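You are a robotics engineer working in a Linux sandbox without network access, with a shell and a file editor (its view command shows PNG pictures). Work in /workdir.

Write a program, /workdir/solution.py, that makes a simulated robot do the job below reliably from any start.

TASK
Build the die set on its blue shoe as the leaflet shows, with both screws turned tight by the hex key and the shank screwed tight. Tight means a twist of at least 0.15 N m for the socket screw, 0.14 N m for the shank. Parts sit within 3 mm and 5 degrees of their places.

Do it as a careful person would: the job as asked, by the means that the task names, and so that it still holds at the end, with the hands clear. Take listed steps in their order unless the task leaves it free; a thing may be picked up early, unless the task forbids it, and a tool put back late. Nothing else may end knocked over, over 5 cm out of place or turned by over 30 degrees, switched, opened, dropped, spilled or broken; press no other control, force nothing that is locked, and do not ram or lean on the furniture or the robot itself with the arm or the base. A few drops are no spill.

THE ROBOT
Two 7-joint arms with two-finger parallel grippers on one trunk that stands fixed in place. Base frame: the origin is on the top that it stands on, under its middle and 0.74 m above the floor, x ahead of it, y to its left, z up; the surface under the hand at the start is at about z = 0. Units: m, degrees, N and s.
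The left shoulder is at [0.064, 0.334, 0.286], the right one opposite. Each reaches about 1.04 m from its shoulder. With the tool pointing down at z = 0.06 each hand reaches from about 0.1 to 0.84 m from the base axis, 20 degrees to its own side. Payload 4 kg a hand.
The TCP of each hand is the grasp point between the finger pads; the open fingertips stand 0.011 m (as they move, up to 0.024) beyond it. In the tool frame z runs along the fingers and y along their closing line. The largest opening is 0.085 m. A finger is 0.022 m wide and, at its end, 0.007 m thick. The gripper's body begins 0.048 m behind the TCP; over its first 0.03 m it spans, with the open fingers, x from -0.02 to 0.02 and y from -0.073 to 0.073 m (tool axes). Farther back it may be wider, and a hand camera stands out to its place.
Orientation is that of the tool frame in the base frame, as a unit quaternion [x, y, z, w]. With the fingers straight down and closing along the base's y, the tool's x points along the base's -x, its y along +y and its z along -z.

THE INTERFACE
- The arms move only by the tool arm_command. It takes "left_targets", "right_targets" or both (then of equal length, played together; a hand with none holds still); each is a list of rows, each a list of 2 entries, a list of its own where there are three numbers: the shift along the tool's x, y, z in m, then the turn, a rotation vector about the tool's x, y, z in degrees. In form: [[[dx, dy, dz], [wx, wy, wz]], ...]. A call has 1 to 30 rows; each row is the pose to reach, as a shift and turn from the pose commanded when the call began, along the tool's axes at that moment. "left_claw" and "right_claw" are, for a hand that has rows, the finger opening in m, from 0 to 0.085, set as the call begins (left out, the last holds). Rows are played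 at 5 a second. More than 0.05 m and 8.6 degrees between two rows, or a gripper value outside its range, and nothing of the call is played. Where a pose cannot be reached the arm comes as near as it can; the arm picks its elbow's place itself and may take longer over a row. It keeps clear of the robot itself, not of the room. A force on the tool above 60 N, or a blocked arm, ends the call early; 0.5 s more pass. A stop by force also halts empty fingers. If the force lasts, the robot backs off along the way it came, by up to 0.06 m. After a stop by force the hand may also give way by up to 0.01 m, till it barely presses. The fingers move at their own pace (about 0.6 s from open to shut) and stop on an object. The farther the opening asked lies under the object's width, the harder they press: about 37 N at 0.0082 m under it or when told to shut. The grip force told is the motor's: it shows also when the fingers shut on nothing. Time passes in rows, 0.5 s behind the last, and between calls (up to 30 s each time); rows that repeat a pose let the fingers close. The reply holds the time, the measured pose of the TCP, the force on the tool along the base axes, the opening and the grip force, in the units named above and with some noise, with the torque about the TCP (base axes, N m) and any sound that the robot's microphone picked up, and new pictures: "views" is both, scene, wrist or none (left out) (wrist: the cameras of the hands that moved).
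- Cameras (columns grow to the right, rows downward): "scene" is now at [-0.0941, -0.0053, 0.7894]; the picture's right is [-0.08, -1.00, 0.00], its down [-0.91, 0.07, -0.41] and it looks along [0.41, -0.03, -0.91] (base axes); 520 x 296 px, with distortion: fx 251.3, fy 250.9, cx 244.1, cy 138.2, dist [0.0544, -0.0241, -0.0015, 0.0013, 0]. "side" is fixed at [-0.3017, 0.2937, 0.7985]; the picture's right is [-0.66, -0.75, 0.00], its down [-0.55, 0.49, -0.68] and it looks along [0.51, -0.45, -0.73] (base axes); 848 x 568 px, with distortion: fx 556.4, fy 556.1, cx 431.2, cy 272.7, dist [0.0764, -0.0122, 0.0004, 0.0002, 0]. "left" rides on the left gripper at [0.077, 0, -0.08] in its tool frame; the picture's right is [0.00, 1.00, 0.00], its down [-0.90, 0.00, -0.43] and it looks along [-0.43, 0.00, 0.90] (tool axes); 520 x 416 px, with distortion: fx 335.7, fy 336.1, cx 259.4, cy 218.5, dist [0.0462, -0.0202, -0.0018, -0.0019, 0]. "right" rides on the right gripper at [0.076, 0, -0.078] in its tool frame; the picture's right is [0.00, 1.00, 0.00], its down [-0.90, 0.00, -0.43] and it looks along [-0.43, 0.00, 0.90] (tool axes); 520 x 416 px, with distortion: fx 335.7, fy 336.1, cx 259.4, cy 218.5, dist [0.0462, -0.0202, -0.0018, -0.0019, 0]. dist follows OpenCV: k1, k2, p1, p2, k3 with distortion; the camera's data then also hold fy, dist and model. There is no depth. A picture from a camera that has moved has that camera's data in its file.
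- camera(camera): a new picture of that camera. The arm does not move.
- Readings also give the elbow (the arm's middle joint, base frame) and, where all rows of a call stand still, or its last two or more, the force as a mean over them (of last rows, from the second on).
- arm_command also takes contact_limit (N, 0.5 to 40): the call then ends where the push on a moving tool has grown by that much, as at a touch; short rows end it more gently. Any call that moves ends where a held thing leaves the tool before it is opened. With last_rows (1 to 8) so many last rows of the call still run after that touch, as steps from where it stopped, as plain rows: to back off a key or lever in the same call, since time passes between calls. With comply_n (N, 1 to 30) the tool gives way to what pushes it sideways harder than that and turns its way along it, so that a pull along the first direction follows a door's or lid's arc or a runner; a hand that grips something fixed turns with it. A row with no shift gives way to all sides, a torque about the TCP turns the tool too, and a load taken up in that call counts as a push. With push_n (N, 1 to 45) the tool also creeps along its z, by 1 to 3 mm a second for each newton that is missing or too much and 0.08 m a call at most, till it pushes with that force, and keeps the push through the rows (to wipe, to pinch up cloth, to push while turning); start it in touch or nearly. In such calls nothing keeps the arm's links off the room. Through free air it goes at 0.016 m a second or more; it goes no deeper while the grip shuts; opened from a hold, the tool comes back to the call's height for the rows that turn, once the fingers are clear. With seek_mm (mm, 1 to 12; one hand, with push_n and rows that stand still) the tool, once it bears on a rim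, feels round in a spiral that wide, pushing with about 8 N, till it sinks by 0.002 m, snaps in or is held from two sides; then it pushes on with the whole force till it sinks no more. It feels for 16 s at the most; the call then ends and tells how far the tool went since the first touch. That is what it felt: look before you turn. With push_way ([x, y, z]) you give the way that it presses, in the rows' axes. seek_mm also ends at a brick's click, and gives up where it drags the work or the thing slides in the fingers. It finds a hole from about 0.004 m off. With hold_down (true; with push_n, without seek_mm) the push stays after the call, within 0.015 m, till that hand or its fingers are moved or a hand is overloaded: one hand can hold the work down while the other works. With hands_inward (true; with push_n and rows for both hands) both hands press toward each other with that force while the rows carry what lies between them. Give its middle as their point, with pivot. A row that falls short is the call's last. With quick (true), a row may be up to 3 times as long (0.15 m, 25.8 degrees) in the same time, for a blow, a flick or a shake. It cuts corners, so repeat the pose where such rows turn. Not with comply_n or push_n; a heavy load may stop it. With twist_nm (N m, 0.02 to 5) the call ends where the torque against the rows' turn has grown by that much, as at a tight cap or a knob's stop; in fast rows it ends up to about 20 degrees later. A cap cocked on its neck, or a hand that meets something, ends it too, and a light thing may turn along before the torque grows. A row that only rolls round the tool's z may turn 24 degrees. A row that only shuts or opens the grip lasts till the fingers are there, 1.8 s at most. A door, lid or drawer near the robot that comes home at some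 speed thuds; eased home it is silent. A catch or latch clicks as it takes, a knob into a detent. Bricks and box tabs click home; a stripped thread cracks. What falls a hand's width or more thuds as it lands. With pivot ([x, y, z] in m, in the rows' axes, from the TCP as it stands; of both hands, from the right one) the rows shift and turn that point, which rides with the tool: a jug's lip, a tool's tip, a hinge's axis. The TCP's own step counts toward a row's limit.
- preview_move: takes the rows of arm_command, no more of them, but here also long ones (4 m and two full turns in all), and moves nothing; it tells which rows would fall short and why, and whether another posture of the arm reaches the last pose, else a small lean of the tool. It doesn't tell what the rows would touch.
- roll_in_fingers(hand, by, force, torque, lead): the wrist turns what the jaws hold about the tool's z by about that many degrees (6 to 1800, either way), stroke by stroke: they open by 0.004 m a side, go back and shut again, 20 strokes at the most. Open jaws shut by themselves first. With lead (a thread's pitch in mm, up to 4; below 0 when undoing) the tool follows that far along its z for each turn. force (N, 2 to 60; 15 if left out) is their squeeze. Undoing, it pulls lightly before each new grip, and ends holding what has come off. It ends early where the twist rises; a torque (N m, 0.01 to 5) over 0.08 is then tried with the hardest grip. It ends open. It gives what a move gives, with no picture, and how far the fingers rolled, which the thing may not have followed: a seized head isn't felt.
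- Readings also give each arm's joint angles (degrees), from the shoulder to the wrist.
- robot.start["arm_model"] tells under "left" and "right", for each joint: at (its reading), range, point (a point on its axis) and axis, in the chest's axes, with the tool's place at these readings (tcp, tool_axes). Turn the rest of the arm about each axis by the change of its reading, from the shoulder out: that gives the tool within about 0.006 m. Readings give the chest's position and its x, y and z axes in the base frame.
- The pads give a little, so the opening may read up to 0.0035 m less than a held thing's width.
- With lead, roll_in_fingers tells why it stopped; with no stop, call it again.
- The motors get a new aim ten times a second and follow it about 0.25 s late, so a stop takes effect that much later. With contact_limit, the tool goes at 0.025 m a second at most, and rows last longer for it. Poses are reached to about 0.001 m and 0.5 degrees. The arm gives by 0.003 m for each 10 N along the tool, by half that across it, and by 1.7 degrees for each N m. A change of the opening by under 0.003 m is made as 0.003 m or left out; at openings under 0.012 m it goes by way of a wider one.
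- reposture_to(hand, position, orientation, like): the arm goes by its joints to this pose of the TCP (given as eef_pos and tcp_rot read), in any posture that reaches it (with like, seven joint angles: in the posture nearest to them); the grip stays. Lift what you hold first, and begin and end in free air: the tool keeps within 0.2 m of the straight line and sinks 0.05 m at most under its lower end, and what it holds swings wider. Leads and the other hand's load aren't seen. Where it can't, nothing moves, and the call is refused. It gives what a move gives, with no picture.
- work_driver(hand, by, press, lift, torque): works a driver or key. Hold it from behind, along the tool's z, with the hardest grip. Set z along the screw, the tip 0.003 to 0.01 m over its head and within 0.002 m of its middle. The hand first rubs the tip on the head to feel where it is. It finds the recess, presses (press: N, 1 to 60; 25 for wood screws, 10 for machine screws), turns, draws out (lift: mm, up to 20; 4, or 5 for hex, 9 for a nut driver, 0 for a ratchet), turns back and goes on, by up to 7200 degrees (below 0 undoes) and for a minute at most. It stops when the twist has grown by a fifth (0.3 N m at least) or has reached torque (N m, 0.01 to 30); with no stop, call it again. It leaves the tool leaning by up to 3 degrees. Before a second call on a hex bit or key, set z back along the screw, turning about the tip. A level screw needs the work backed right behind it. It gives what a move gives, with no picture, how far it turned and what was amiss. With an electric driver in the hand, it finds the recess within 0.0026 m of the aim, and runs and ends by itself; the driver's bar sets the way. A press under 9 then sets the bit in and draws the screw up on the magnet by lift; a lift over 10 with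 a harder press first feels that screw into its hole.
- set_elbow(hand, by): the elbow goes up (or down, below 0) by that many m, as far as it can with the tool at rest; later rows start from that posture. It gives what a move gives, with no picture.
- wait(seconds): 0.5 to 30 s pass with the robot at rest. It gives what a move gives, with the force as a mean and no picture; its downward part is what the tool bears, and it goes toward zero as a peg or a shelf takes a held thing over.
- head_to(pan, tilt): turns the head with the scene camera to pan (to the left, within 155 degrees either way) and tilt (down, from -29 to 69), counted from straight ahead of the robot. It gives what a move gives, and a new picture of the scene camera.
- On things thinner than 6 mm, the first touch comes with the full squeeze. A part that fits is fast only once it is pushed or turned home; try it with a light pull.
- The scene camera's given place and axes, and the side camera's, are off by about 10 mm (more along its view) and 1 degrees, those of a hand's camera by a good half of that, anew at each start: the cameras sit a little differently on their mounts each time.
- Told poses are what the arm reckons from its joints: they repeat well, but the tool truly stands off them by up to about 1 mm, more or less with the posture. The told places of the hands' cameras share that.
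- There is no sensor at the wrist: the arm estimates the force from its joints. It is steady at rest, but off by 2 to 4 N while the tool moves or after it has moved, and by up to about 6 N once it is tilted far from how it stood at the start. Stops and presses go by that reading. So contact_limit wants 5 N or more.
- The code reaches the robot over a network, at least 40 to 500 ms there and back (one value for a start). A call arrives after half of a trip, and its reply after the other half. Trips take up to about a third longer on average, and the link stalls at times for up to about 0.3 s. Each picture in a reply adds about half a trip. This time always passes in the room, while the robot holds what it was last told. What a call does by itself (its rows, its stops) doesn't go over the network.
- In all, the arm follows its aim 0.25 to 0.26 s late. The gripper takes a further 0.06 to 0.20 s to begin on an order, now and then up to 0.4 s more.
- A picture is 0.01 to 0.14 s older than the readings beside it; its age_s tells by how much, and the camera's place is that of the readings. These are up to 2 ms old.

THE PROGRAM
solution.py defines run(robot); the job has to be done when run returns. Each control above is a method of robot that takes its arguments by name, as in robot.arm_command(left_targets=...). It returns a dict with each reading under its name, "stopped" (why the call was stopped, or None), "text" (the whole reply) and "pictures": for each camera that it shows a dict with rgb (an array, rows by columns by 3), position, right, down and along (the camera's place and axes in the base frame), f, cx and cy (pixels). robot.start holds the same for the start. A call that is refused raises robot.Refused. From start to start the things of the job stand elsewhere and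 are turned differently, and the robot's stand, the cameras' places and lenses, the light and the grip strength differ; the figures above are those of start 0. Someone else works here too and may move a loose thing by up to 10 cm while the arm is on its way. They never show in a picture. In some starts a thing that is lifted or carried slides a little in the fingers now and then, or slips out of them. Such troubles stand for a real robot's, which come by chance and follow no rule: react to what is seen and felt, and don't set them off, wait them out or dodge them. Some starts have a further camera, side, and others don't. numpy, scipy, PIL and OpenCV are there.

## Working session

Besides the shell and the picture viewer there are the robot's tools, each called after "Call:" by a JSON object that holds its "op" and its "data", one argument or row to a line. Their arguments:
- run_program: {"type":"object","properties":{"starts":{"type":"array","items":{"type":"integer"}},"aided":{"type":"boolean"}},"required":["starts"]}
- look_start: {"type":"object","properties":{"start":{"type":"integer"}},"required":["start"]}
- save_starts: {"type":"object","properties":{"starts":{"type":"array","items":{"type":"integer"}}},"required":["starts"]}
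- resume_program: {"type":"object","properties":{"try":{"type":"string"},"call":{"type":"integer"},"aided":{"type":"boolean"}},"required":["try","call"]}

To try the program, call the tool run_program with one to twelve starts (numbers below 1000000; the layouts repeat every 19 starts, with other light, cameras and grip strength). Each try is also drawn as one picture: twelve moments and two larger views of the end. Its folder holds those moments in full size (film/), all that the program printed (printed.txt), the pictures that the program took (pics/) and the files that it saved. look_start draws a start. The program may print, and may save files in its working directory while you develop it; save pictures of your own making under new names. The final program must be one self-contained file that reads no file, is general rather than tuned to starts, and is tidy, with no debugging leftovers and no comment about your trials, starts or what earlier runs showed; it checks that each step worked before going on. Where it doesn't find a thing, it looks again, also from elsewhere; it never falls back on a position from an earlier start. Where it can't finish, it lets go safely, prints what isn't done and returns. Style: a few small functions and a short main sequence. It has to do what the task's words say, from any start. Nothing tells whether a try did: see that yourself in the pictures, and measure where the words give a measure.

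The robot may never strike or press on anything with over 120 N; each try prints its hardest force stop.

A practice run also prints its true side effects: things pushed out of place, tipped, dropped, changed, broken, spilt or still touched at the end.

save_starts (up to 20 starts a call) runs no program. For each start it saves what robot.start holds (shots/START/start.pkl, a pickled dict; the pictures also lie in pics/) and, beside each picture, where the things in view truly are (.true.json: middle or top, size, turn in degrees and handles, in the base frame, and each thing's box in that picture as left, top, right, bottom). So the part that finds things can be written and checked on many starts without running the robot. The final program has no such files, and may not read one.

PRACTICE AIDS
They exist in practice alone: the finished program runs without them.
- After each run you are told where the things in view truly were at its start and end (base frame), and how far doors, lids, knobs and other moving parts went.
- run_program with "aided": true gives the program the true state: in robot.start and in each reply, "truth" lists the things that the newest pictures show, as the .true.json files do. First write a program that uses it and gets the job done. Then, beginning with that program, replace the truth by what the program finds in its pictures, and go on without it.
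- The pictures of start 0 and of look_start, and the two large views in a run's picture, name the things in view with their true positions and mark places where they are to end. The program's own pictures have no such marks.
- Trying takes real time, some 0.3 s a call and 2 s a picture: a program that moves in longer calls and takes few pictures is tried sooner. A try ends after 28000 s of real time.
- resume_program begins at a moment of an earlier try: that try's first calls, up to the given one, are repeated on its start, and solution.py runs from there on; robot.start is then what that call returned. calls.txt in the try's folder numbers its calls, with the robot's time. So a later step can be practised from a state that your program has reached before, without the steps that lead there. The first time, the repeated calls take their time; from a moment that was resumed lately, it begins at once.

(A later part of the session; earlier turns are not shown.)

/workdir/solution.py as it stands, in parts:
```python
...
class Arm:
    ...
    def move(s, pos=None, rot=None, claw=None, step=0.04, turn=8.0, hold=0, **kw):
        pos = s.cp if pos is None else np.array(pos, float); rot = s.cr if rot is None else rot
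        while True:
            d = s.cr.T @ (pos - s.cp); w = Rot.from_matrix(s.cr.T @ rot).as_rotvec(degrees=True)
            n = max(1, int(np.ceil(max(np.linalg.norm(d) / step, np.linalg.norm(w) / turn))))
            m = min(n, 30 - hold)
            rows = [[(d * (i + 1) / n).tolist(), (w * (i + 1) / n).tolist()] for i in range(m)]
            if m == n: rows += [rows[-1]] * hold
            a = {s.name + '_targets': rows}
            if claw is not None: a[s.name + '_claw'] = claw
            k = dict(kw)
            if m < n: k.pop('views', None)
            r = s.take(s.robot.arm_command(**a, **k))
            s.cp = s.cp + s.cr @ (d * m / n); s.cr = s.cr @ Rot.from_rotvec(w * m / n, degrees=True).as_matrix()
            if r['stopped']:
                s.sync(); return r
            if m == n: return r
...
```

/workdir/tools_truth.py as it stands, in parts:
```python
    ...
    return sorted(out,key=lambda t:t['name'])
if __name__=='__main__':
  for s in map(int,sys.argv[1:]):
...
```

```bash
cd /workdir; ls runs/002_start6 runs/002_start6/pics | head -40; head -30 runs/002_start6/printed.txt; head -5 runs/002_start6/calls.txt
cat > mont.py <<'E'
import cv2,sys,numpy as np
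def mont(files,out,cols=3,scale=1.0,rot=False):
    ims=[]
    for f in files:
        a=cv2.imread(f) if isinstance(f,str) else f
        if rot: a=a[::-1,::-1]
        a=cv2.resize(a,None,fx=scale,fy=scale,interpolation=cv2.INTER_CUBIC if scale>1 else cv2.INTER_AREA)
        if isinstance(f,str): cv2.putText(a,f.split('/')[-1][:-4],(3,14),0,0.45,(0,255,255),1)
        ims.append(a)
    h=max(a.shape[0] for a in ims); w=max(a.shape[1] for a in ims)
    rows=(len(ims)+cols-1)//cols
    M=np.zeros((h*rows,w*cols,3),np.uint8)
    for i,a in enumerate(ims): M[i//cols*h:i//cols*h+a.shape[0],i%cols*w:i%cols*w+a.shape[1]]=a
    cv2.imwrite(out,M)
if __name__=='__main__':
    mont(sys.argv[4:],'v/m.png',int(sys.argv[1]),float(sys.argv[2]),sys.argv[3]=='r')
E
python3 mont.py 3 1 r $(ls runs/002_start6/pics/*left.png | sed -n 2,10p)
```

```text
runs/002_start6:
calls.txt
film
film.png
pics
printed.txt
solution.py

runs/002_start6/pics:
000_left.json
000_left.png
000_right.json
000_right.png
000_scene.json
000_scene.png
000_side.json
000_side.png
002_left.json
002_left.png
004_left.json
004_left.png
005_left.json
005_left.png
006_left.json
006_left.png
008_left.json
008_left.png
009_left.json
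009_left.png
010_left.json
010_left.png
012_left.json
012_left.png
013_left.json
013_left.png
018_left.json
018_left.png
022_left.json
022_left.png
027_left.json
dict_keys(['stopped', 'text', 'time_s', 'left_eef_pos', 'left_tcp_rot', 'left_force', 'left_torque', 'left_grip_width', 'left_gripper_force', 'left_joint angles', 'left_elbow', 'right_eef_pos', 'right_tcp_rot', 'right_force', 'right_torque', 'right_grip_width', 'right_gripper_force', 'right_joint angles', 'right_elbow', 'chest position', 'chest axes', 'head pan, tilt', 'truth', 'pictures', 'arm_model'])
0.1 0.11 None [-0.00044353 -0.00023248  0.0008957 ] [9.4, 32.5, -33.9, 75.2, 38.4, 61.2, 125.7]
0.1 0.0 None [-2.16739317e-04 -4.38646494e-07  1.09570177e-03] [24.4, 41.8, -31.1, 57.9, 41.6, 71.1, 121.0]
0.1 -0.11 None [-0.00228995  0.01993161  0.0006957 ] [36.3, 52.4, -28.7, 35.7, 43.3, 81.3, 122.8]
0.02 0.11 None [-9.56555273e-04  1.94042162e-02  9.57017712e-05] [8.2, 29.7, -32.7, 92.8, 42.9, 48.7, 115.8]
0.02 0.0 None [-0.00112977  0.02023626  0.0011957 ] [22.4, 37.8, -31.0, 78.2, 44.9, 58.3, 109.8]
0.02 -0.11 None [0.00029702 0.02306831 0.0009957 ] [33.9, 47.9, -29.9, 58.2, 45.5, 67.7, 110.6]
-0.06 0.11 None [-0.00096958  0.01914092  0.0002957 ] [14.3, 29.8, -27.1, 105.7, 51.1, 38.1, 101.2]
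-0.06 0.0 None [-0.0013428   0.02007296  0.0010957 ] [26.7, 37.8, -27.3, 90.9, 50.2, 48.7, 97.0]
-0.06 -0.11 None [-1.60075646e-05  2.44050076e-02 -4.29822876e-06] [36.7, 47.4, -27.2, 71.8, 48.7, 58.7, 98.1]
time_s: 22.1
left_eef_pos: [0.5561, -0.1071, 0.1654]
left_tcp_rot: [-0.033, 0.976, 0.001, 0.216]
left_force: [-0.7, 5.9, 1.0]
left_torque: [-0.8, -0.11, -0.36]
left_grip_width: 0.0851
left_gripper_force: 0.0
left_joint angles: [36.7, 47.4, -27.2, 71.8, 48.7, 58.7, 98.1]
left_elbow: [0.31, 0.151, 0.573]
right_eef_pos: [0.4986, -0.2217, 0.2499]
right_tcp_rot: [0.003, 1.0, 0.0, -0.001]
right_force: [-1.0, -6.8, -1.9]
right_torque: [0.2, -0.04, -0.04]
right_grip_width: 0.0845
right_gripper_force: 0.1
right_joint angles: [-18.5, 31.1, -51.4, 88.1, 24.9, 73.0, 143.4]
right_elbow: [0.259, -0.405, 0.6491]
left joints allow a turn about the tool's z of: [80.0, -90.0]
chest position: [0.0001, -0.0002, 0.2859]
chest axes: [[1.0, 0.0, 0.0], [0.0, 1.0, 0.0], [0.0, 0.0, 1.0]]
1 2.3 s arm_command
2 5.4 s arm_command
3 7.0 s arm_command
4 8.7 s arm_command
5 11.6 s arm_command
```

View /workdir/v/m.png

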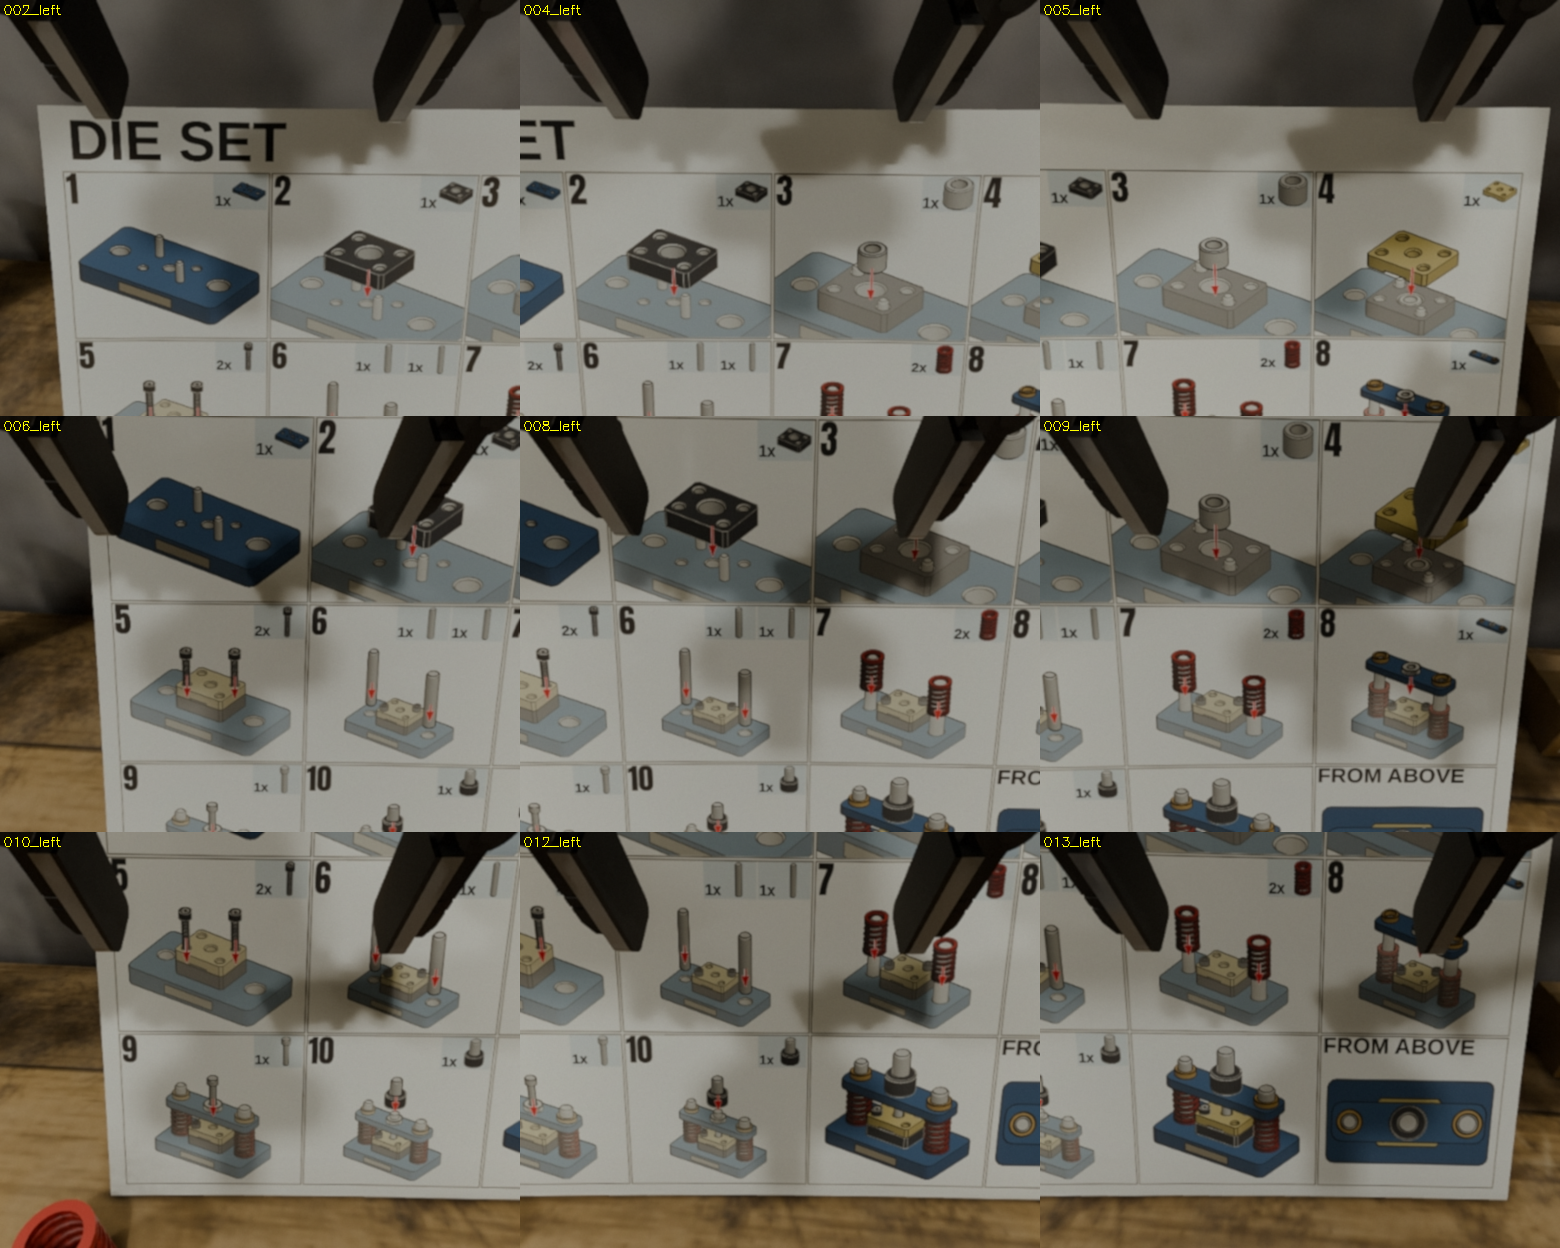

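```bash
cd /workdir; ls runs/002_start6/pics/*.png | sed -n 14,40p | xargs -n1 basename | tr '\n' ' '; python3 - <<'E'
import cv2,glob,numpy as np
from mont import mont
fs=sorted(glob.glob('runs/002_start6/pics/*.png'))[13:]
ims=[]
for f in fs:
    a=cv2.imread(f)[::-1,::-1]
    a=np.clip((a/255.)**0.6*255,0,255).astype(np.uint8)
    ims.append(a)
mont([a[50:350,60:460] for a in ims[:4]],'v/m.png',2,1.8)
mont([a[100:300,150:370] for a in ims[4:]],'v/m2.png',4,1.7)
E
```

```text
018_left.png 022_left.png 027_left.png 031_left.png 037_left.png 041_left.png 046_left.png 050_left.png 055_left.png 059_left.png 064_right.png 068_right.png 073_right.png 077_right.png 082_right.png 086_right.png 090_right.png 094_right.png 099_right.png 102_right.png 
```

View /workdir/v/m.png

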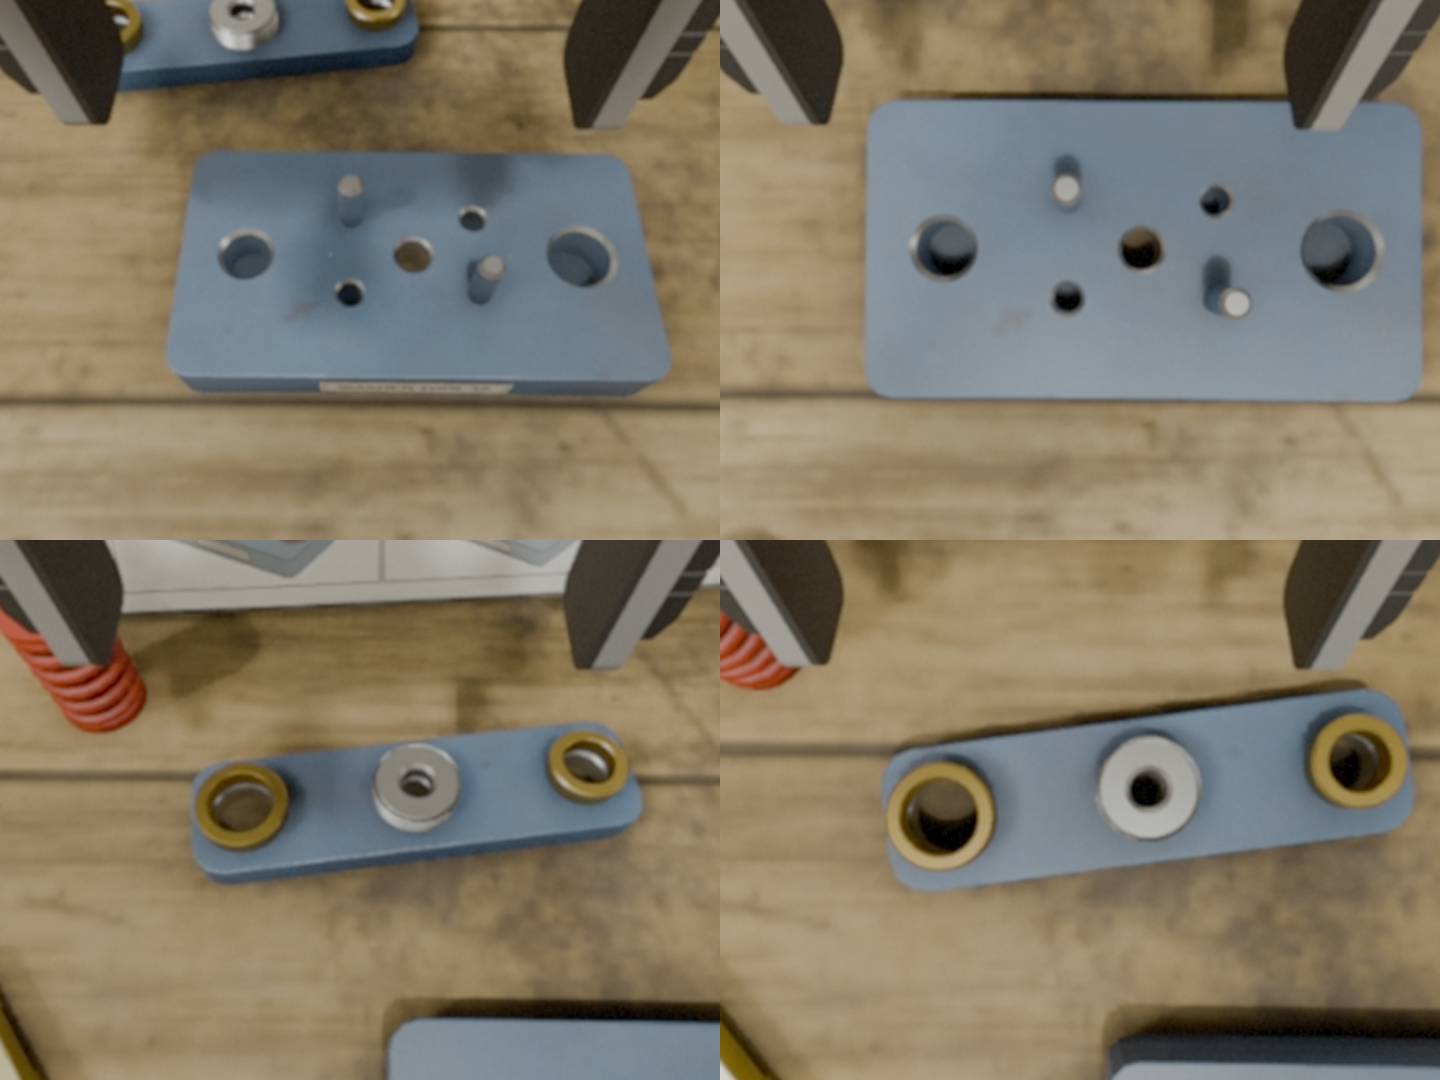

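View /workdir/v/m2.png

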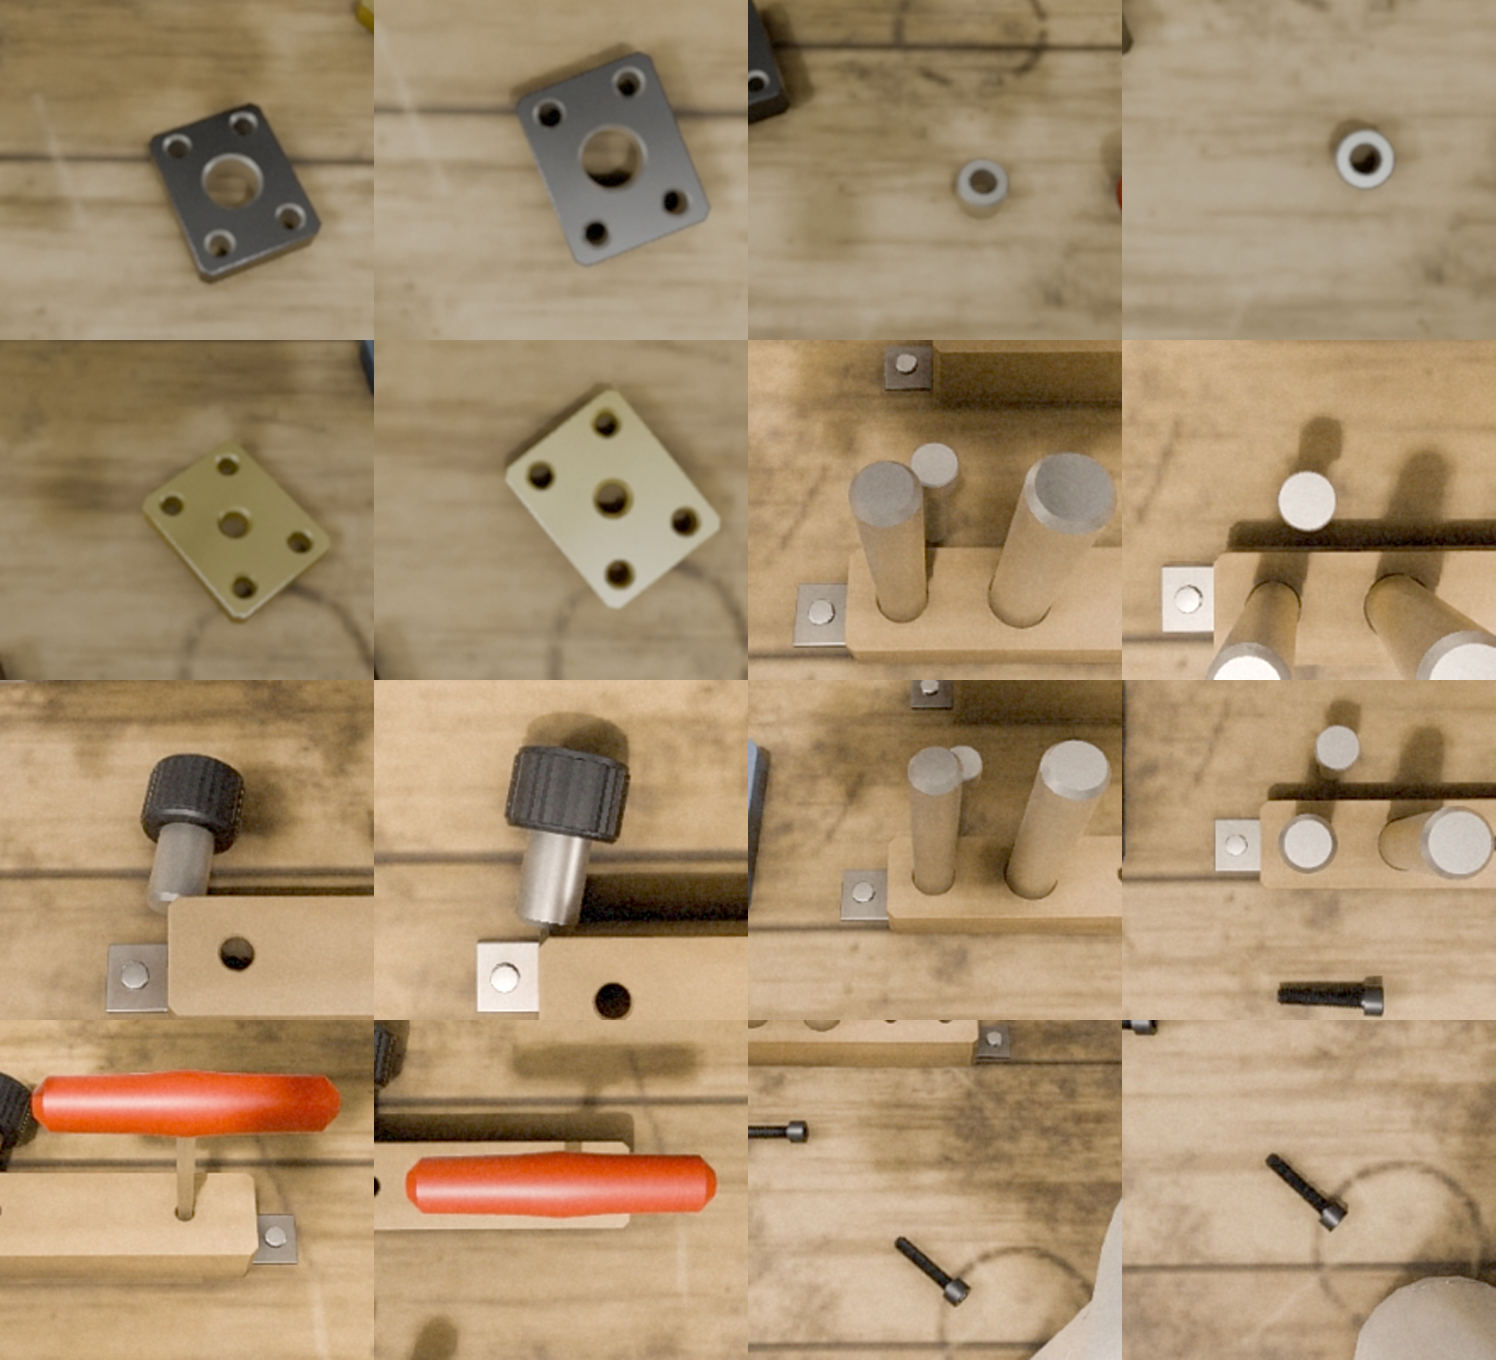

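```bash
cd /workdir; python3 - <<'E'
import pickle,numpy as np
from scipy.spatial.transform import Rotation as Rot
np.set_printoptions(precision=4,suppress=True,linewidth=200)
def fk(m,q):
    R=np.eye(3);t=np.zeros(3);P=[];A=[]
    for p,a,q0,qi in zip(m['point'],m['axis'],m['at'],q):
        p=R@np.array(p)+t;a=R@np.array(a);a/=np.linalg.norm(a);P.append(p);A.append(a)
        r=Rot.from_rotvec(a*np.radians(qi-q0)).as_matrix()
        R=r@R;t=r@(t-p)+p
    return R@np.array(m['tcp'])+t,R@np.array(m['tool_axes']).T,np.array(P),np.array(A)
for s in range(19):
    d=pickle.load(open(f'shots/{s}/start.pkl','rb'))
    print(s,d['left_joint angles'],d['right_joint angles'],d['arm_model']['left']['axis'][0][2],d['arm_model']['right']['axis'][0][2],d['pictures']['left']['rgb'].shape,d['pictures']['left']['f'],d['pictures']['right']['f'],d['pictures']['scene']['f'],d['pictures']['scene']['position'])
for s in (0,6):
  d=pickle.load(open(f'shots/{s}/start.pkl','rb'))
  for h in ('left','right'):
    t,R,P,A=fk(d['arm_model'][h],np.zeros(7)); print(h,t,R.round(2).tolist());print(np.c_[P,A.round(2)])
E
```

```text
0 [41.8, 23.0, -7.2, 84.7, 3.0, 72.5, 130.7] [13.0, 17.9, 47.6, 91.8, -13.5, 76.3, -143.5] -1.0 1.0 (416, 520, 3) 335.7 335.7 251.3 [-0.0941 -0.0053  0.7894]
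1 [-127.9, -45.5, -74.7, 95.9, -43.8, 96.6, -127.1] [28.6, 28.9, -12.8, 80.2, 6.5, 71.5, 138.2] -1.0 1.0 (416, 520, 3) 335.7 335.7 211.3 [-0.0973  0.0162  0.7883]
2 [25.3, 38.5, -16.7, 45.3, 10.4, 97.2, 142.9] [47.5, 28.6, 85.3, 101.1, -29.2, 78.0, -136.2] -1.0 1.0 (416, 520, 3) 335.7 335.7 226.1 [-0.0973  0.0359  0.7945]
3 [32.1, 39.7, -3.8, 43.7, 2.4, 96.7, 145.3] [21.4, 26.4, 53.6, 89.3, -21.7, 75.3, -145.1] -1.0 1.0 (416, 520, 3) 335.7 335.7 223.0 [-0.0977 -0.0012  0.7866]
4 [0.3, 23.4, -42.6, 83.2, 15.8, 79.6, 136.6] [-48.4, 42.1, -90.6, 97.8, 42.5, 84.6, 132.8] -1.0 1.0 (416, 520, 3) 335.7 335.7 204.7 [-0.0992  0.0234  0.7886]
5 [9.4, 18.1, -25.8, 79.4, 7.8, 84.3, 145.2] [-27.5, 31.8, -60.5, 91.9, 28.6, 73.3, 142.2] -1.0 1.0 (416, 520, 3) 335.7 335.7 239.6 [-0.0923 -0.0011  0.7906]
6 [-3.5, 15.7, -33.8, 92.7, 9.0, 74.3, 148.3] [-18.0, 31.1, -51.5, 87.9, 25.0, 73.1, 143.1] -1.0 1.0 (416, 520, 3) 335.7 335.7 222.6 [-0.0892  0.0018  0.7932]
7 [34.0, 44.6, -9.4, 42.4, 6.6, 93.4, 139.6] [-4.4, 27.0, 36.7, 81.9, -16.2, 76.4, -138.1] -1.0 1.0 (416, 520, 3) 335.7 335.7 260.5 [-0.0873  0.0032  0.7876]
8 [10.0, 15.6, 38.2, 101.6, -10.5, 66.4, -148.6] [47.6, 23.8, 0.2, 84.3, -0.1, 71.9, 132.6] -1.0 1.0 (416, 520, 3) 335.7 335.7 229.7 [-0.0875  0.0065  0.795 ]
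9 [38.3, 28.1, -19.2, 78.9, 9.3, 74.5, 122.1] [2.1, 8.5, 33.8, 96.2, -4.9, 76.8, -147.5] -1.0 1.0 (416, 520, 3) 335.7 335.7 223.8 [-0.081   0.011   0.8019]
10 [-33.9, 19.0, -69.1, 94.6, 18.0, 78.9, 142.4] [3.0, 22.9, -36.0, 89.3, 13.9, 72.3, 138.9] -1.0 1.0 (416, 520, 3) 335.7 335.7 235.6 [-0.0929  0.035   0.7977]
11 [-26.1, 36.0, -70.4, 83.1, 33.9, 84.3, 136.1] [-22.2, 32.7, -60.7, 84.5, 28.6, 79.5, 140.3] -1.0 1.0 (416, 520, 3) 335.7 335.7 205.3 [-0.0902  0.0092  0.7929]
12 [20.6, 26.6, -20.5, 82.6, 9.5, 72.4, 138.0] [-49.6, 44.4, -91.5, 100.8, 44.7, 83.3, 131.0] -1.0 1.0 (416, 520, 3) 335.7 335.7 249.5 [-0.0899 -0.0073  0.7929]
13 [-47.1, 39.2, -92.3, 89.9, 39.2, 91.5, 135.4] [4.3, 24.7, -35.0, 92.1, 15.0, 68.0, 137.5] -1.0 1.0 (416, 520, 3) 335.7 335.7 260.6 [-0.0995  0.0303  0.7906]
14 [54.5, 26.6, 6.9, 80.0, -3.2, 73.6, 132.6] [-11.2, 28.5, 30.2, 80.4, -14.6, 74.9, -137.8] -1.0 1.0 (416, 520, 3) 335.7 335.7 224.0 [-0.0933 -0.0138  0.791 ]
15 [10.5, 36.5, -30.8, 70.2, 18.1, 77.9, 139.9] [26.3, 32.5, 52.0, 81.7, -25.6, 78.1, -153.5] -1.0 1.0 (416, 520, 3) 335.7 335.7 259.3 [-0.0931 -0.004   0.7901]
16 [-7.7, 15.5, -37.8, 94.2, 9.9, 73.8, 148.1] [-25.8, 32.6, -65.6, 83.1, 29.8, 83.1, 140.1] -1.0 1.0 (416, 520, 3) 335.7 335.7 256.8 [-0.0977  0.0179  0.7884]
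17 [-12.4, 14.5, -40.7, 96.6, 9.9, 72.5, 149.6] [-0.4, 19.7, -36.8, 88.1, 12.0, 76.2, 142.4] -1.0 1.0 (416, 520, 3) 335.7 335.7 223.5 [-0.0982  0.0152  0.7875]
18 [-9.6, 28.8, -41.7, 82.9, 19.4, 75.5, 146.6] [1.8, 22.0, -36.6, 89.0, 13.6, 73.3, 139.8] -1.0 1.0 (416, 520, 3) 335.7 335.7 235.5 [-0.0933  0.002   0.7898]
left [0.06   0.3287 1.0446] [[-1.0, 0.0, 0.0], [-0.0, -1.0, -0.0], [0.0, -0.0, 1.0]]
[[ 0.06    0.33   -0.1283  0.      0.     -1.    ]
 [ 0.06    0.3354 -0.      0.      1.      0.    ]
 [ 0.06    0.3417  0.2104  0.     -0.      1.    ]
 [ 0.06    0.3354  0.4208  0.      1.      0.    ]
 [ 0.0601  0.329   0.6293  0.      0.      1.    ]
 [ 0.06    0.3288  0.7351  0.      1.     -0.    ]
 [ 0.06    0.3286  0.9026  0.     -0.      1.    ]]
right [ 0.0599 -0.3287  1.0447] [[-1.0, -0.0, -0.0], [0.0, -1.0, -0.0], [-0.0, 0.0, 1.0]]
[[ 0.06   -0.33   -0.1283  0.      0.      1.    ]
 [ 0.06   -0.3353  0.      0.      1.      0.    ]
 [ 0.06   -0.3417  0.2104  0.      0.     -1.    ]
 [ 0.06   -0.3354  0.4208  0.      1.      0.    ]
 [ 0.06   -0.329   0.6292  0.      0.     -1.    ]
 [ 0.06   -0.3289  0.7352  0.      1.      0.    ]
 [ 0.06   -0.3287  0.9026  0.      0.     -1.    ]]
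left [0.0601 0.3286 1.0446] [[-1.0, 0.0, 0.0], [-0.0, -1.0, -0.0], [0.0, -0.0, 1.0]]
[[ 0.06    0.33   -0.1283  0.      0.     -1.    ]
 [ 0.06    0.3354 -0.     -0.      1.      0.    ]
 [ 0.06    0.3418  0.2104  0.      0.      1.    ]
 [ 0.06    0.3354  0.4207 -0.      1.      0.    ]
 [ 0.06    0.329   0.6292  0.     -0.      1.    ]
 [ 0.06    0.3289  0.7351 -0.      1.      0.    ]
 [ 0.0601  0.3286  0.9025  0.     -0.      1.    ]]
right [ 0.0599 -0.3286  1.0447] [[-1.0, 0.0, 0.0], [-0.0, -1.0, -0.0], [0.0, -0.0, 1.0]]
[[ 0.06   -0.33   -0.1283  0.      0.      1.    ]
 [ 0.06   -0.3354  0.      0.      1.      0.    ]
 [ 0.06   -0.3417  0.2104 -0.     -0.     -1.    ]
 [ 0.06   -0.3353  0.4208  0.      1.     -0.    ]
 [ 0.06   -0.3289  0.6292  0.      0.     -1.    ]
 [ 0.0599 -0.3288  0.7352 -0.      1.      0.    ]
 [ 0.0599 -0.3286  0.9027 -0.      0.     -1.    ]]
```

View /workdir/runs/002_start6/film.png

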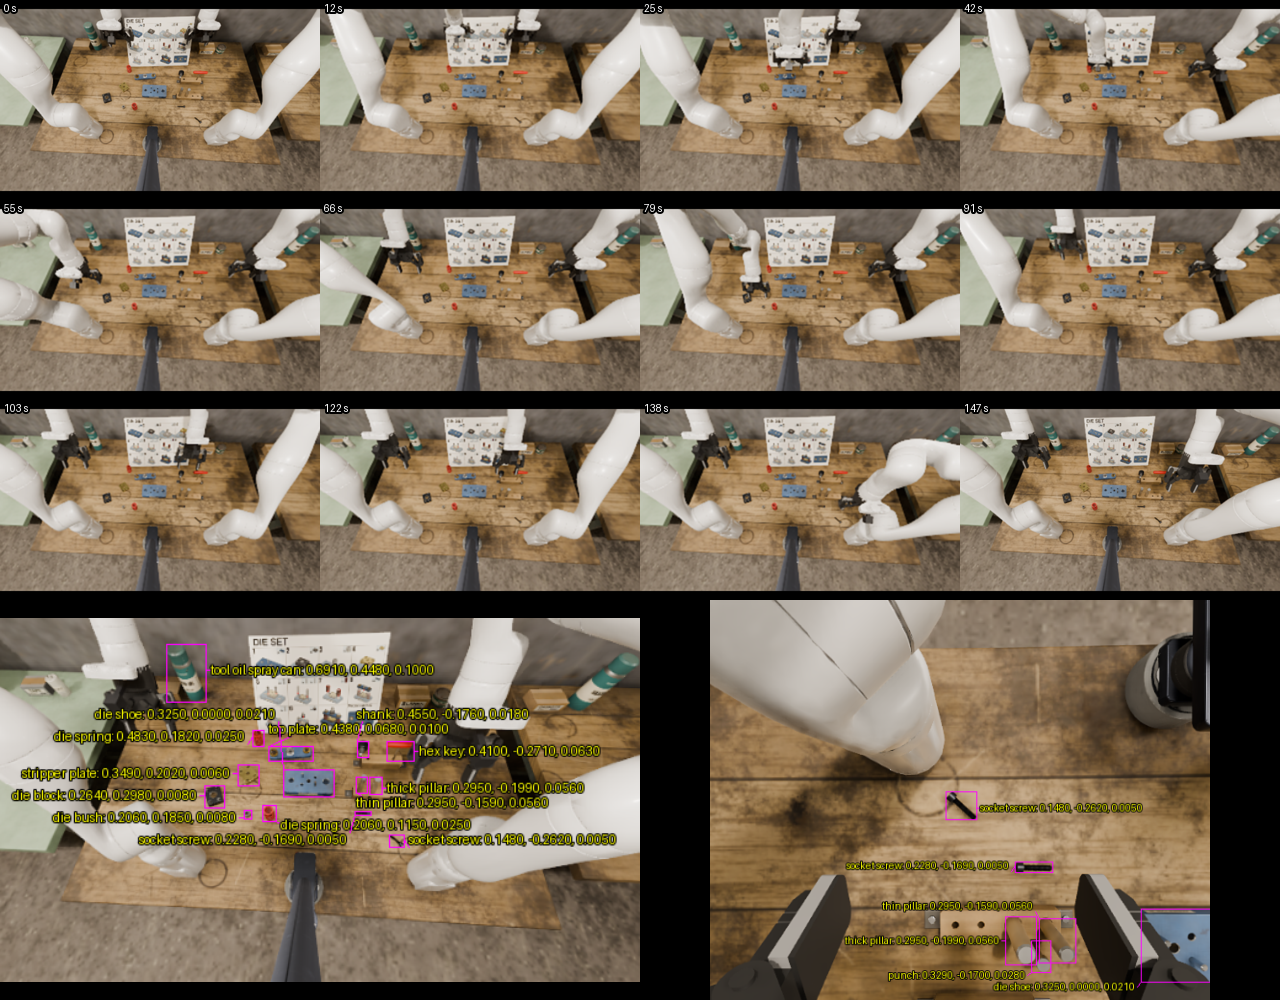

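```bash
cd /workdir; cat > dev/base1.py <<'E'
import numpy as np, cv2, pickle
from scipy.spatial.transform import Rotation as Rot
np.set_printoptions(precision=4, suppress=True, linewidth=200)

def rz(a): return Rot.from_euler('z', a, degrees=True).as_matrix()
def ry(a): return Rot.from_euler('y', a, degrees=True).as_matrix()
def rx(a): return Rot.from_euler('x', a, degrees=True).as_matrix()
def down(yaw, pitch=0.0):
    """tool down, camera side (tool x) toward azimuth yaw; pitch>0 swings the fingers toward the camera side"""
    return rz(yaw) @ rx(180) @ ry(pitch)

class Arm:
    def __init__(s, robot, name):
        s.robot, s.name = robot, name
        s.side = 1 if name == 'left' else -1
        s.shoulder = np.array([0.06, 0.33 * s.side, 0.2858])
        s.take(robot.start)
    def take(s, r):
        s.last = r
        s.pos = np.array(r[s.name + '_eef_pos']); s.rot = Rot.from_quat(r[s.name + '_tcp_rot']).as_matrix()
        s.force = np.array(r[s.name + '_force']); s.width = r[s.name + '_grip_width']; s.q = r[s.name + '_joint angles']
        s.torque = np.array(r[s.name + '_torque']); s.grip = r[s.name + '_gripper_force']
        return r
    def joints(s, pos, R):
        a, b = 0.4208, 0.3143
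        v = np.array(pos) - R[:, 2] * 0.3095 - s.shoulder
        az = np.degrees(np.arctan2(v[1], v[0]))
        j4 = np.arccos(np.clip((v @ v - a * a - b * b) / (2 * a * b), -1, 1))
        j2 = np.degrees(np.arctan2(np.hypot(*v[:2]), v[2]) - np.arctan2(b * np.sin(j4), a + b * np.cos(j4)))
        j4 = np.degrees(j4)
        j5, j6, j7 = Rot.from_matrix((rz(az) @ ry(j2 + j4)).T @ R @ rz(180)).as_euler('ZYZ', degrees=True)
        return np.array([-az * s.side, j2, 0, j4, j5 * s.side, j6, j7 * s.side])
    def swing(s, pos, R):
        return s.take(s.robot.reposture_to(hand=s.name, position=list(map(float, pos)), orientation=Rot.from_matrix(R).as_quat().tolist(), like=s.joints(pos, R).tolist()))
    def rows(s, pos, rot, step=0.04, turn=8.0):
        d = s.rot.T @ (pos - s.pos); w = Rot.from_matrix(s.rot.T @ rot).as_rotvec(degrees=True)
        n = max(1, int(np.ceil(max(np.linalg.norm(d) / step, np.linalg.norm(w) / turn))))
        return [[(d * (i + 1) / n).tolist(), (w * (i + 1) / n).tolist()] for i in range(n)]
    def cmd(s, rows, claw=None, **kw):
        a = {s.name + '_targets': rows}
        if claw is not None: a[s.name + '_claw'] = claw
        return s.take(s.robot.arm_command(**a, **kw))
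    def move(s, pos=None, rot=None, claw=None, step=0.04, turn=8.0, hold=0, **kw):
        pos = s.pos if pos is None else np.array(pos, float); rot = s.rot if rot is None else rot
        for _ in range(5):
            rows = s.rows(pos, rot, step, turn); rows += [rows[-1]] * hold
            k = dict(kw)
            if len(rows) > 30: k.pop('views', None)
            r = s.cmd(rows[:30], claw, **k)
            if r['stopped'] or len(rows) <= 30: break
        return r
    def go(s, pos, rot, **kw):
        s.move(pos, rot)
        return s.move(pos, rot, hold=1, **kw)
    def still(s, n=3, claw=None, **kw):
        return s.cmd([[[0, 0, 0], [0, 0, 0]]] * n, claw, **kw)
    def shift(s, d, n=1, claw=None, hold=0, **kw):
        d = s.rot.T @ np.array(d, float)
        rows = [[(d * (i + 1) / n).tolist(), [0, 0, 0]] for i in range(n)]
        return s.cmd(rows + rows[-1:] * hold, claw, **kw)
    def err(s, pos, rot):
        return ((s.pos - pos) * 1000).round(1), Rot.from_matrix(s.rot @ rot.T).as_rotvec(degrees=True).round(2)
CAM = np.array([0.077, 0, -0.08]); ALONG = np.array([-0.43, 0, 0.903])
def view_pose(target, dist, R):
    return np.array(target) - R @ ALONG * dist - R @ CAM
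def extra(r):
    return [l for l in r['text'].split('\n') if not l.startswith(('left_', 'right_', 'chest', 'head pan', 'time_s', 'truth'))], {k: v for k, v in r.items() if not k.startswith(('left_', 'right_', 'chest', 'head pan', 'time_s', 'truth', 'text', 'pictures'))}
E
cat > dev/e2.py <<'E'
def run(robot):
    L, R = Arm(robot, 'left'), Arm(robot, 'right')
    for A in (L, R):
        A.move([A.pos[0], A.pos[1], 0.34])
        p = np.array([0.3, 0.62 * A.side, 0.34]); O = down(50 * A.side)
        r = A.swing(p, O); print(A.q, A.joints(p, O).round(1), A.err(p, O), r['time_s'], extra(r))
    for A, c in ((L, [0.25, 0.03]), (R, [0.25, -0.06])):
        az = np.degrees(np.arctan2(c[1] - A.shoulder[1], c[0] - 0.06))
        p = np.array([*c, 0.3]); O = down(az)
        r = A.swing(p, O); print(A.q, A.joints(p, O).round(1), A.err(p, O), r['time_s'])
        for z, y in ((0.16, 0), (0.16, 60), (0.16, 120), (0.26, 120), (0.26, 0), (0.26, -120), (0.16, -120), (0.16, -60)):
            p = np.array([*c, z]); O = down(az + y)
            A.move(p, O); e1 = A.err(p, O)
            r = A.move(p, O, hold=1, views='wrist'); print(z, y, e1, A.err(p, O), A.q, A.force)
        for d in ([0.05, 0, 0], [0, 0.05, 0], [0, -0.05, 0]):
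            p = np.array([*c, 0.18]) + d; O = down(az - 60)
            A.go(p, O, views='wrist')
        for y, pt in ((-60, -25), (60, -25), (0, 15)):
            p = np.array([*c, 0.18]); O = down(az + y, pt)
            A.go(p, O, views='wrist')
        O = down(az)
        A.go([0.2, 0.02 * A.side, 0.2], O)
        A.move([0.2, 0.02 * A.side, 0.04], O)
        for w in (0.085, 0.07, 0.06, 0.048, 0.035, 0.02, 0.012, 0.0):
            A.move([0.2, 0.02 * A.side, 0.03], O, claw=w, hold=4); f0 = A.force.copy()
            r = A.shift([0, 0, -0.025], n=25, contact_limit=6); z1 = A.pos[2]; f1 = A.force - f0; st = r['stopped']
            A.still(3); print(w, A.width, z1, f1, '|', A.pos[2], A.force - f0, st)
            if w == 0.02: print(extra(r))
            A.shift([0, 0, 0.015])
        A.move([0.2, 0.02 * A.side, 0.2], O, claw=0.085)
        for tgt in ([0.1, 0.3 * A.side, 0.03], [0.05, 0.02, 0.03], [0.3, -0.6 * A.side, 0.03], [0.3, 0, 0.1]):
            d = A.rot.T @ (np.array(tgt) - A.pos)
            r = robot.preview_move(**{A.name + '_targets': [[(d / 2).tolist(), [0, 0, 0]], [d.tolist(), [0, 0, 0]]]}); print(tgt, r)
        A.move([0.2, 0.02 * A.side, 0.34], O)
        A.swing([0.3, 0.62 * A.side, 0.34], down(50 * A.side))
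E
cat dev/base1.py dev/e2.py > solution.py
```

```text
(no output)
```

Call:
{"op": "run_program", "data": {
  "starts": [6]
}}

```text
start 6: the program ran to its end; ended at 282 s after 146 calls; force stops 0; side effects: none; picture: runs/003_start6/film.png
truly, at the start (base frame, m): thin pillar middle [0.295, -0.159, 0.056], turned -90.0 degrees; thick pillar middle [0.295, -0.199, 0.056], turned -90.0 degrees; die block middle [0.264, 0.298, 0.008], turned 22.0 degrees; die bush middle [0.206, 0.185, 0.008], turned 5.0 degrees; stripper plate middle [0.349, 0.202, 0.006], turned 39.0 degrees; die spring middle [0.206, 0.115, 0.025], turned -36.0 degrees; die spring middle [0.483, 0.182, 0.025], turned 147.0 degrees; top plate middle [0.438, 0.068, 0.01], turned 98.0 degrees; punch middle [0.329, -0.17, 0.028], turned 141.0 degrees; socket screw middle [0.228, -0.169, 0.005], turned 88.0 degrees; socket screw middle [0.148, -0.262, 0.005], turned 122.0 degrees; shank middle [0.455, -0.176, 0.018], turned 174.0 degrees; hex key middle [0.41, -0.271, 0.063], turned -90.0 degrees; leaflet middle [0.631, -0.016, 0.133], turned -86.0 degrees; carton middle [0.691, -0.365, 0.025], turned -89.0 degrees; die shoe middle [0.325, 0.0, 0.021], turned -90.0 degrees
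truly, at the end (base frame, m): thin pillar middle [0.295, -0.159, 0.056], turned -90.0 degrees; thick pillar middle [0.295, -0.199, 0.056], turned -90.0 degrees; die block middle [0.264, 0.298, 0.008], turned 22.0 degrees; die bush middle [0.206, 0.185, 0.008], turned 5.0 degrees; stripper plate middle [0.349, 0.202, 0.006], turned 39.0 degrees; die spring middle [0.206, 0.115, 0.025], turned -36.0 degrees; die spring middle [0.483, 0.182, 0.025], turned 147.0 degrees; top plate middle [0.438, 0.068, 0.01], turned 98.0 degrees; punch middle [0.329, -0.17, 0.028], turned 141.0 degrees; socket screw middle [0.228, -0.169, 0.005], turned 88.0 degrees; socket screw middle [0.148, -0.262, 0.005], turned 122.0 degrees; shank middle [0.455, -0.176, 0.018], turned 174.0 degrees; hex key middle [0.41, -0.271, 0.063], turned -90.0 degrees
s asked; the commanded pose now lies on the row's line, as far along as the tool got
(["right joints allow a turn about the tool's z of: [230.0, -260.0]", "stopped in row 8 (right hand): the force on the tool changed by as much as was asked; the commanded pose now lies on the row's line, as far along as the tool got"], {'stopped': "stopped in row 8 (right hand): the force on the tool changed by as much as was asked; the commanded pose now lies on the row's line, as far along as the tool got", "right joints allow a turn about the tool's z of": [230.0, -260.0], 'stopped in row 8 (right hand)': "the force on the tool changed by as much as was asked; the commanded pose now lies on the row's line, as far along as the tool got"})
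0.012 0.0119 0.0246 [-0.5 -0.6  1.5] | 0.0246 [-0.2 -0.6  1.2] stopped in row 9 (right hand): the force on the tool changed by as much as was asked; the commanded pose now lies on the row's line, as far along as the tool got
0.0 0.0 0.024 [-1.8 -0.1  0.2] | 0.024 [-1.5 -0.2 -0.2] stopped in row 10 (right hand): the force on the tool changed by as much as was asked; the commanded pose now lies on the row's line, as far along as the tool got
[0.1, -0.3, 0.03] {'stopped': None, 'text': 'right hand would fall short: row 2 (row 2: joint 4 at its end (1 is at the shoulder); short by 0.171 m and 0.0 degrees; no clear posture reaches the last pose from here)', 'right hand would fall short': 'row 2 (row 2: joint 4 at its end (1 is at the shoulder); short by 0.171 m and 0.0 degrees; no clear posture reaches the last pose from here)', 'pictures': {}}
[0.05, 0.02, 0.03] {'stopped': None, 'text': "right hand would fall short: row 2 (row 2: the arm would meet the robot's body; short by 0.043 m and 0.0 degrees; no clear posture reaches the last pose from here)", 'right hand would fall short': "row 2 (row 2: the arm would meet the robot's body; short by 0.043 m and 0.0 degrees; no clear posture reaches the last pose from here)", 'pictures': {}}
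[0.3, 0.6, 0.03] {'stopped': None, 'text': 'right hand would fall short: row 2 (row 2: joint 4 at its end (1 is at the shoulder); short by 0.244 m and 0.0 degrees; no clear posture reaches the last pose from here)', 'right hand would fall short': 'row 2 (row 2: joint 4 at its end (1 is at the shoulder); short by 0.244 m and 0.0 degrees; no clear posture reaches the last pose from here)', 'pictures': {}}
[0.3, 0, 0.1] {'stopped': None, 'text': 'every row is in reach', 'every row is in reach': '', 'pictures': {}}
```

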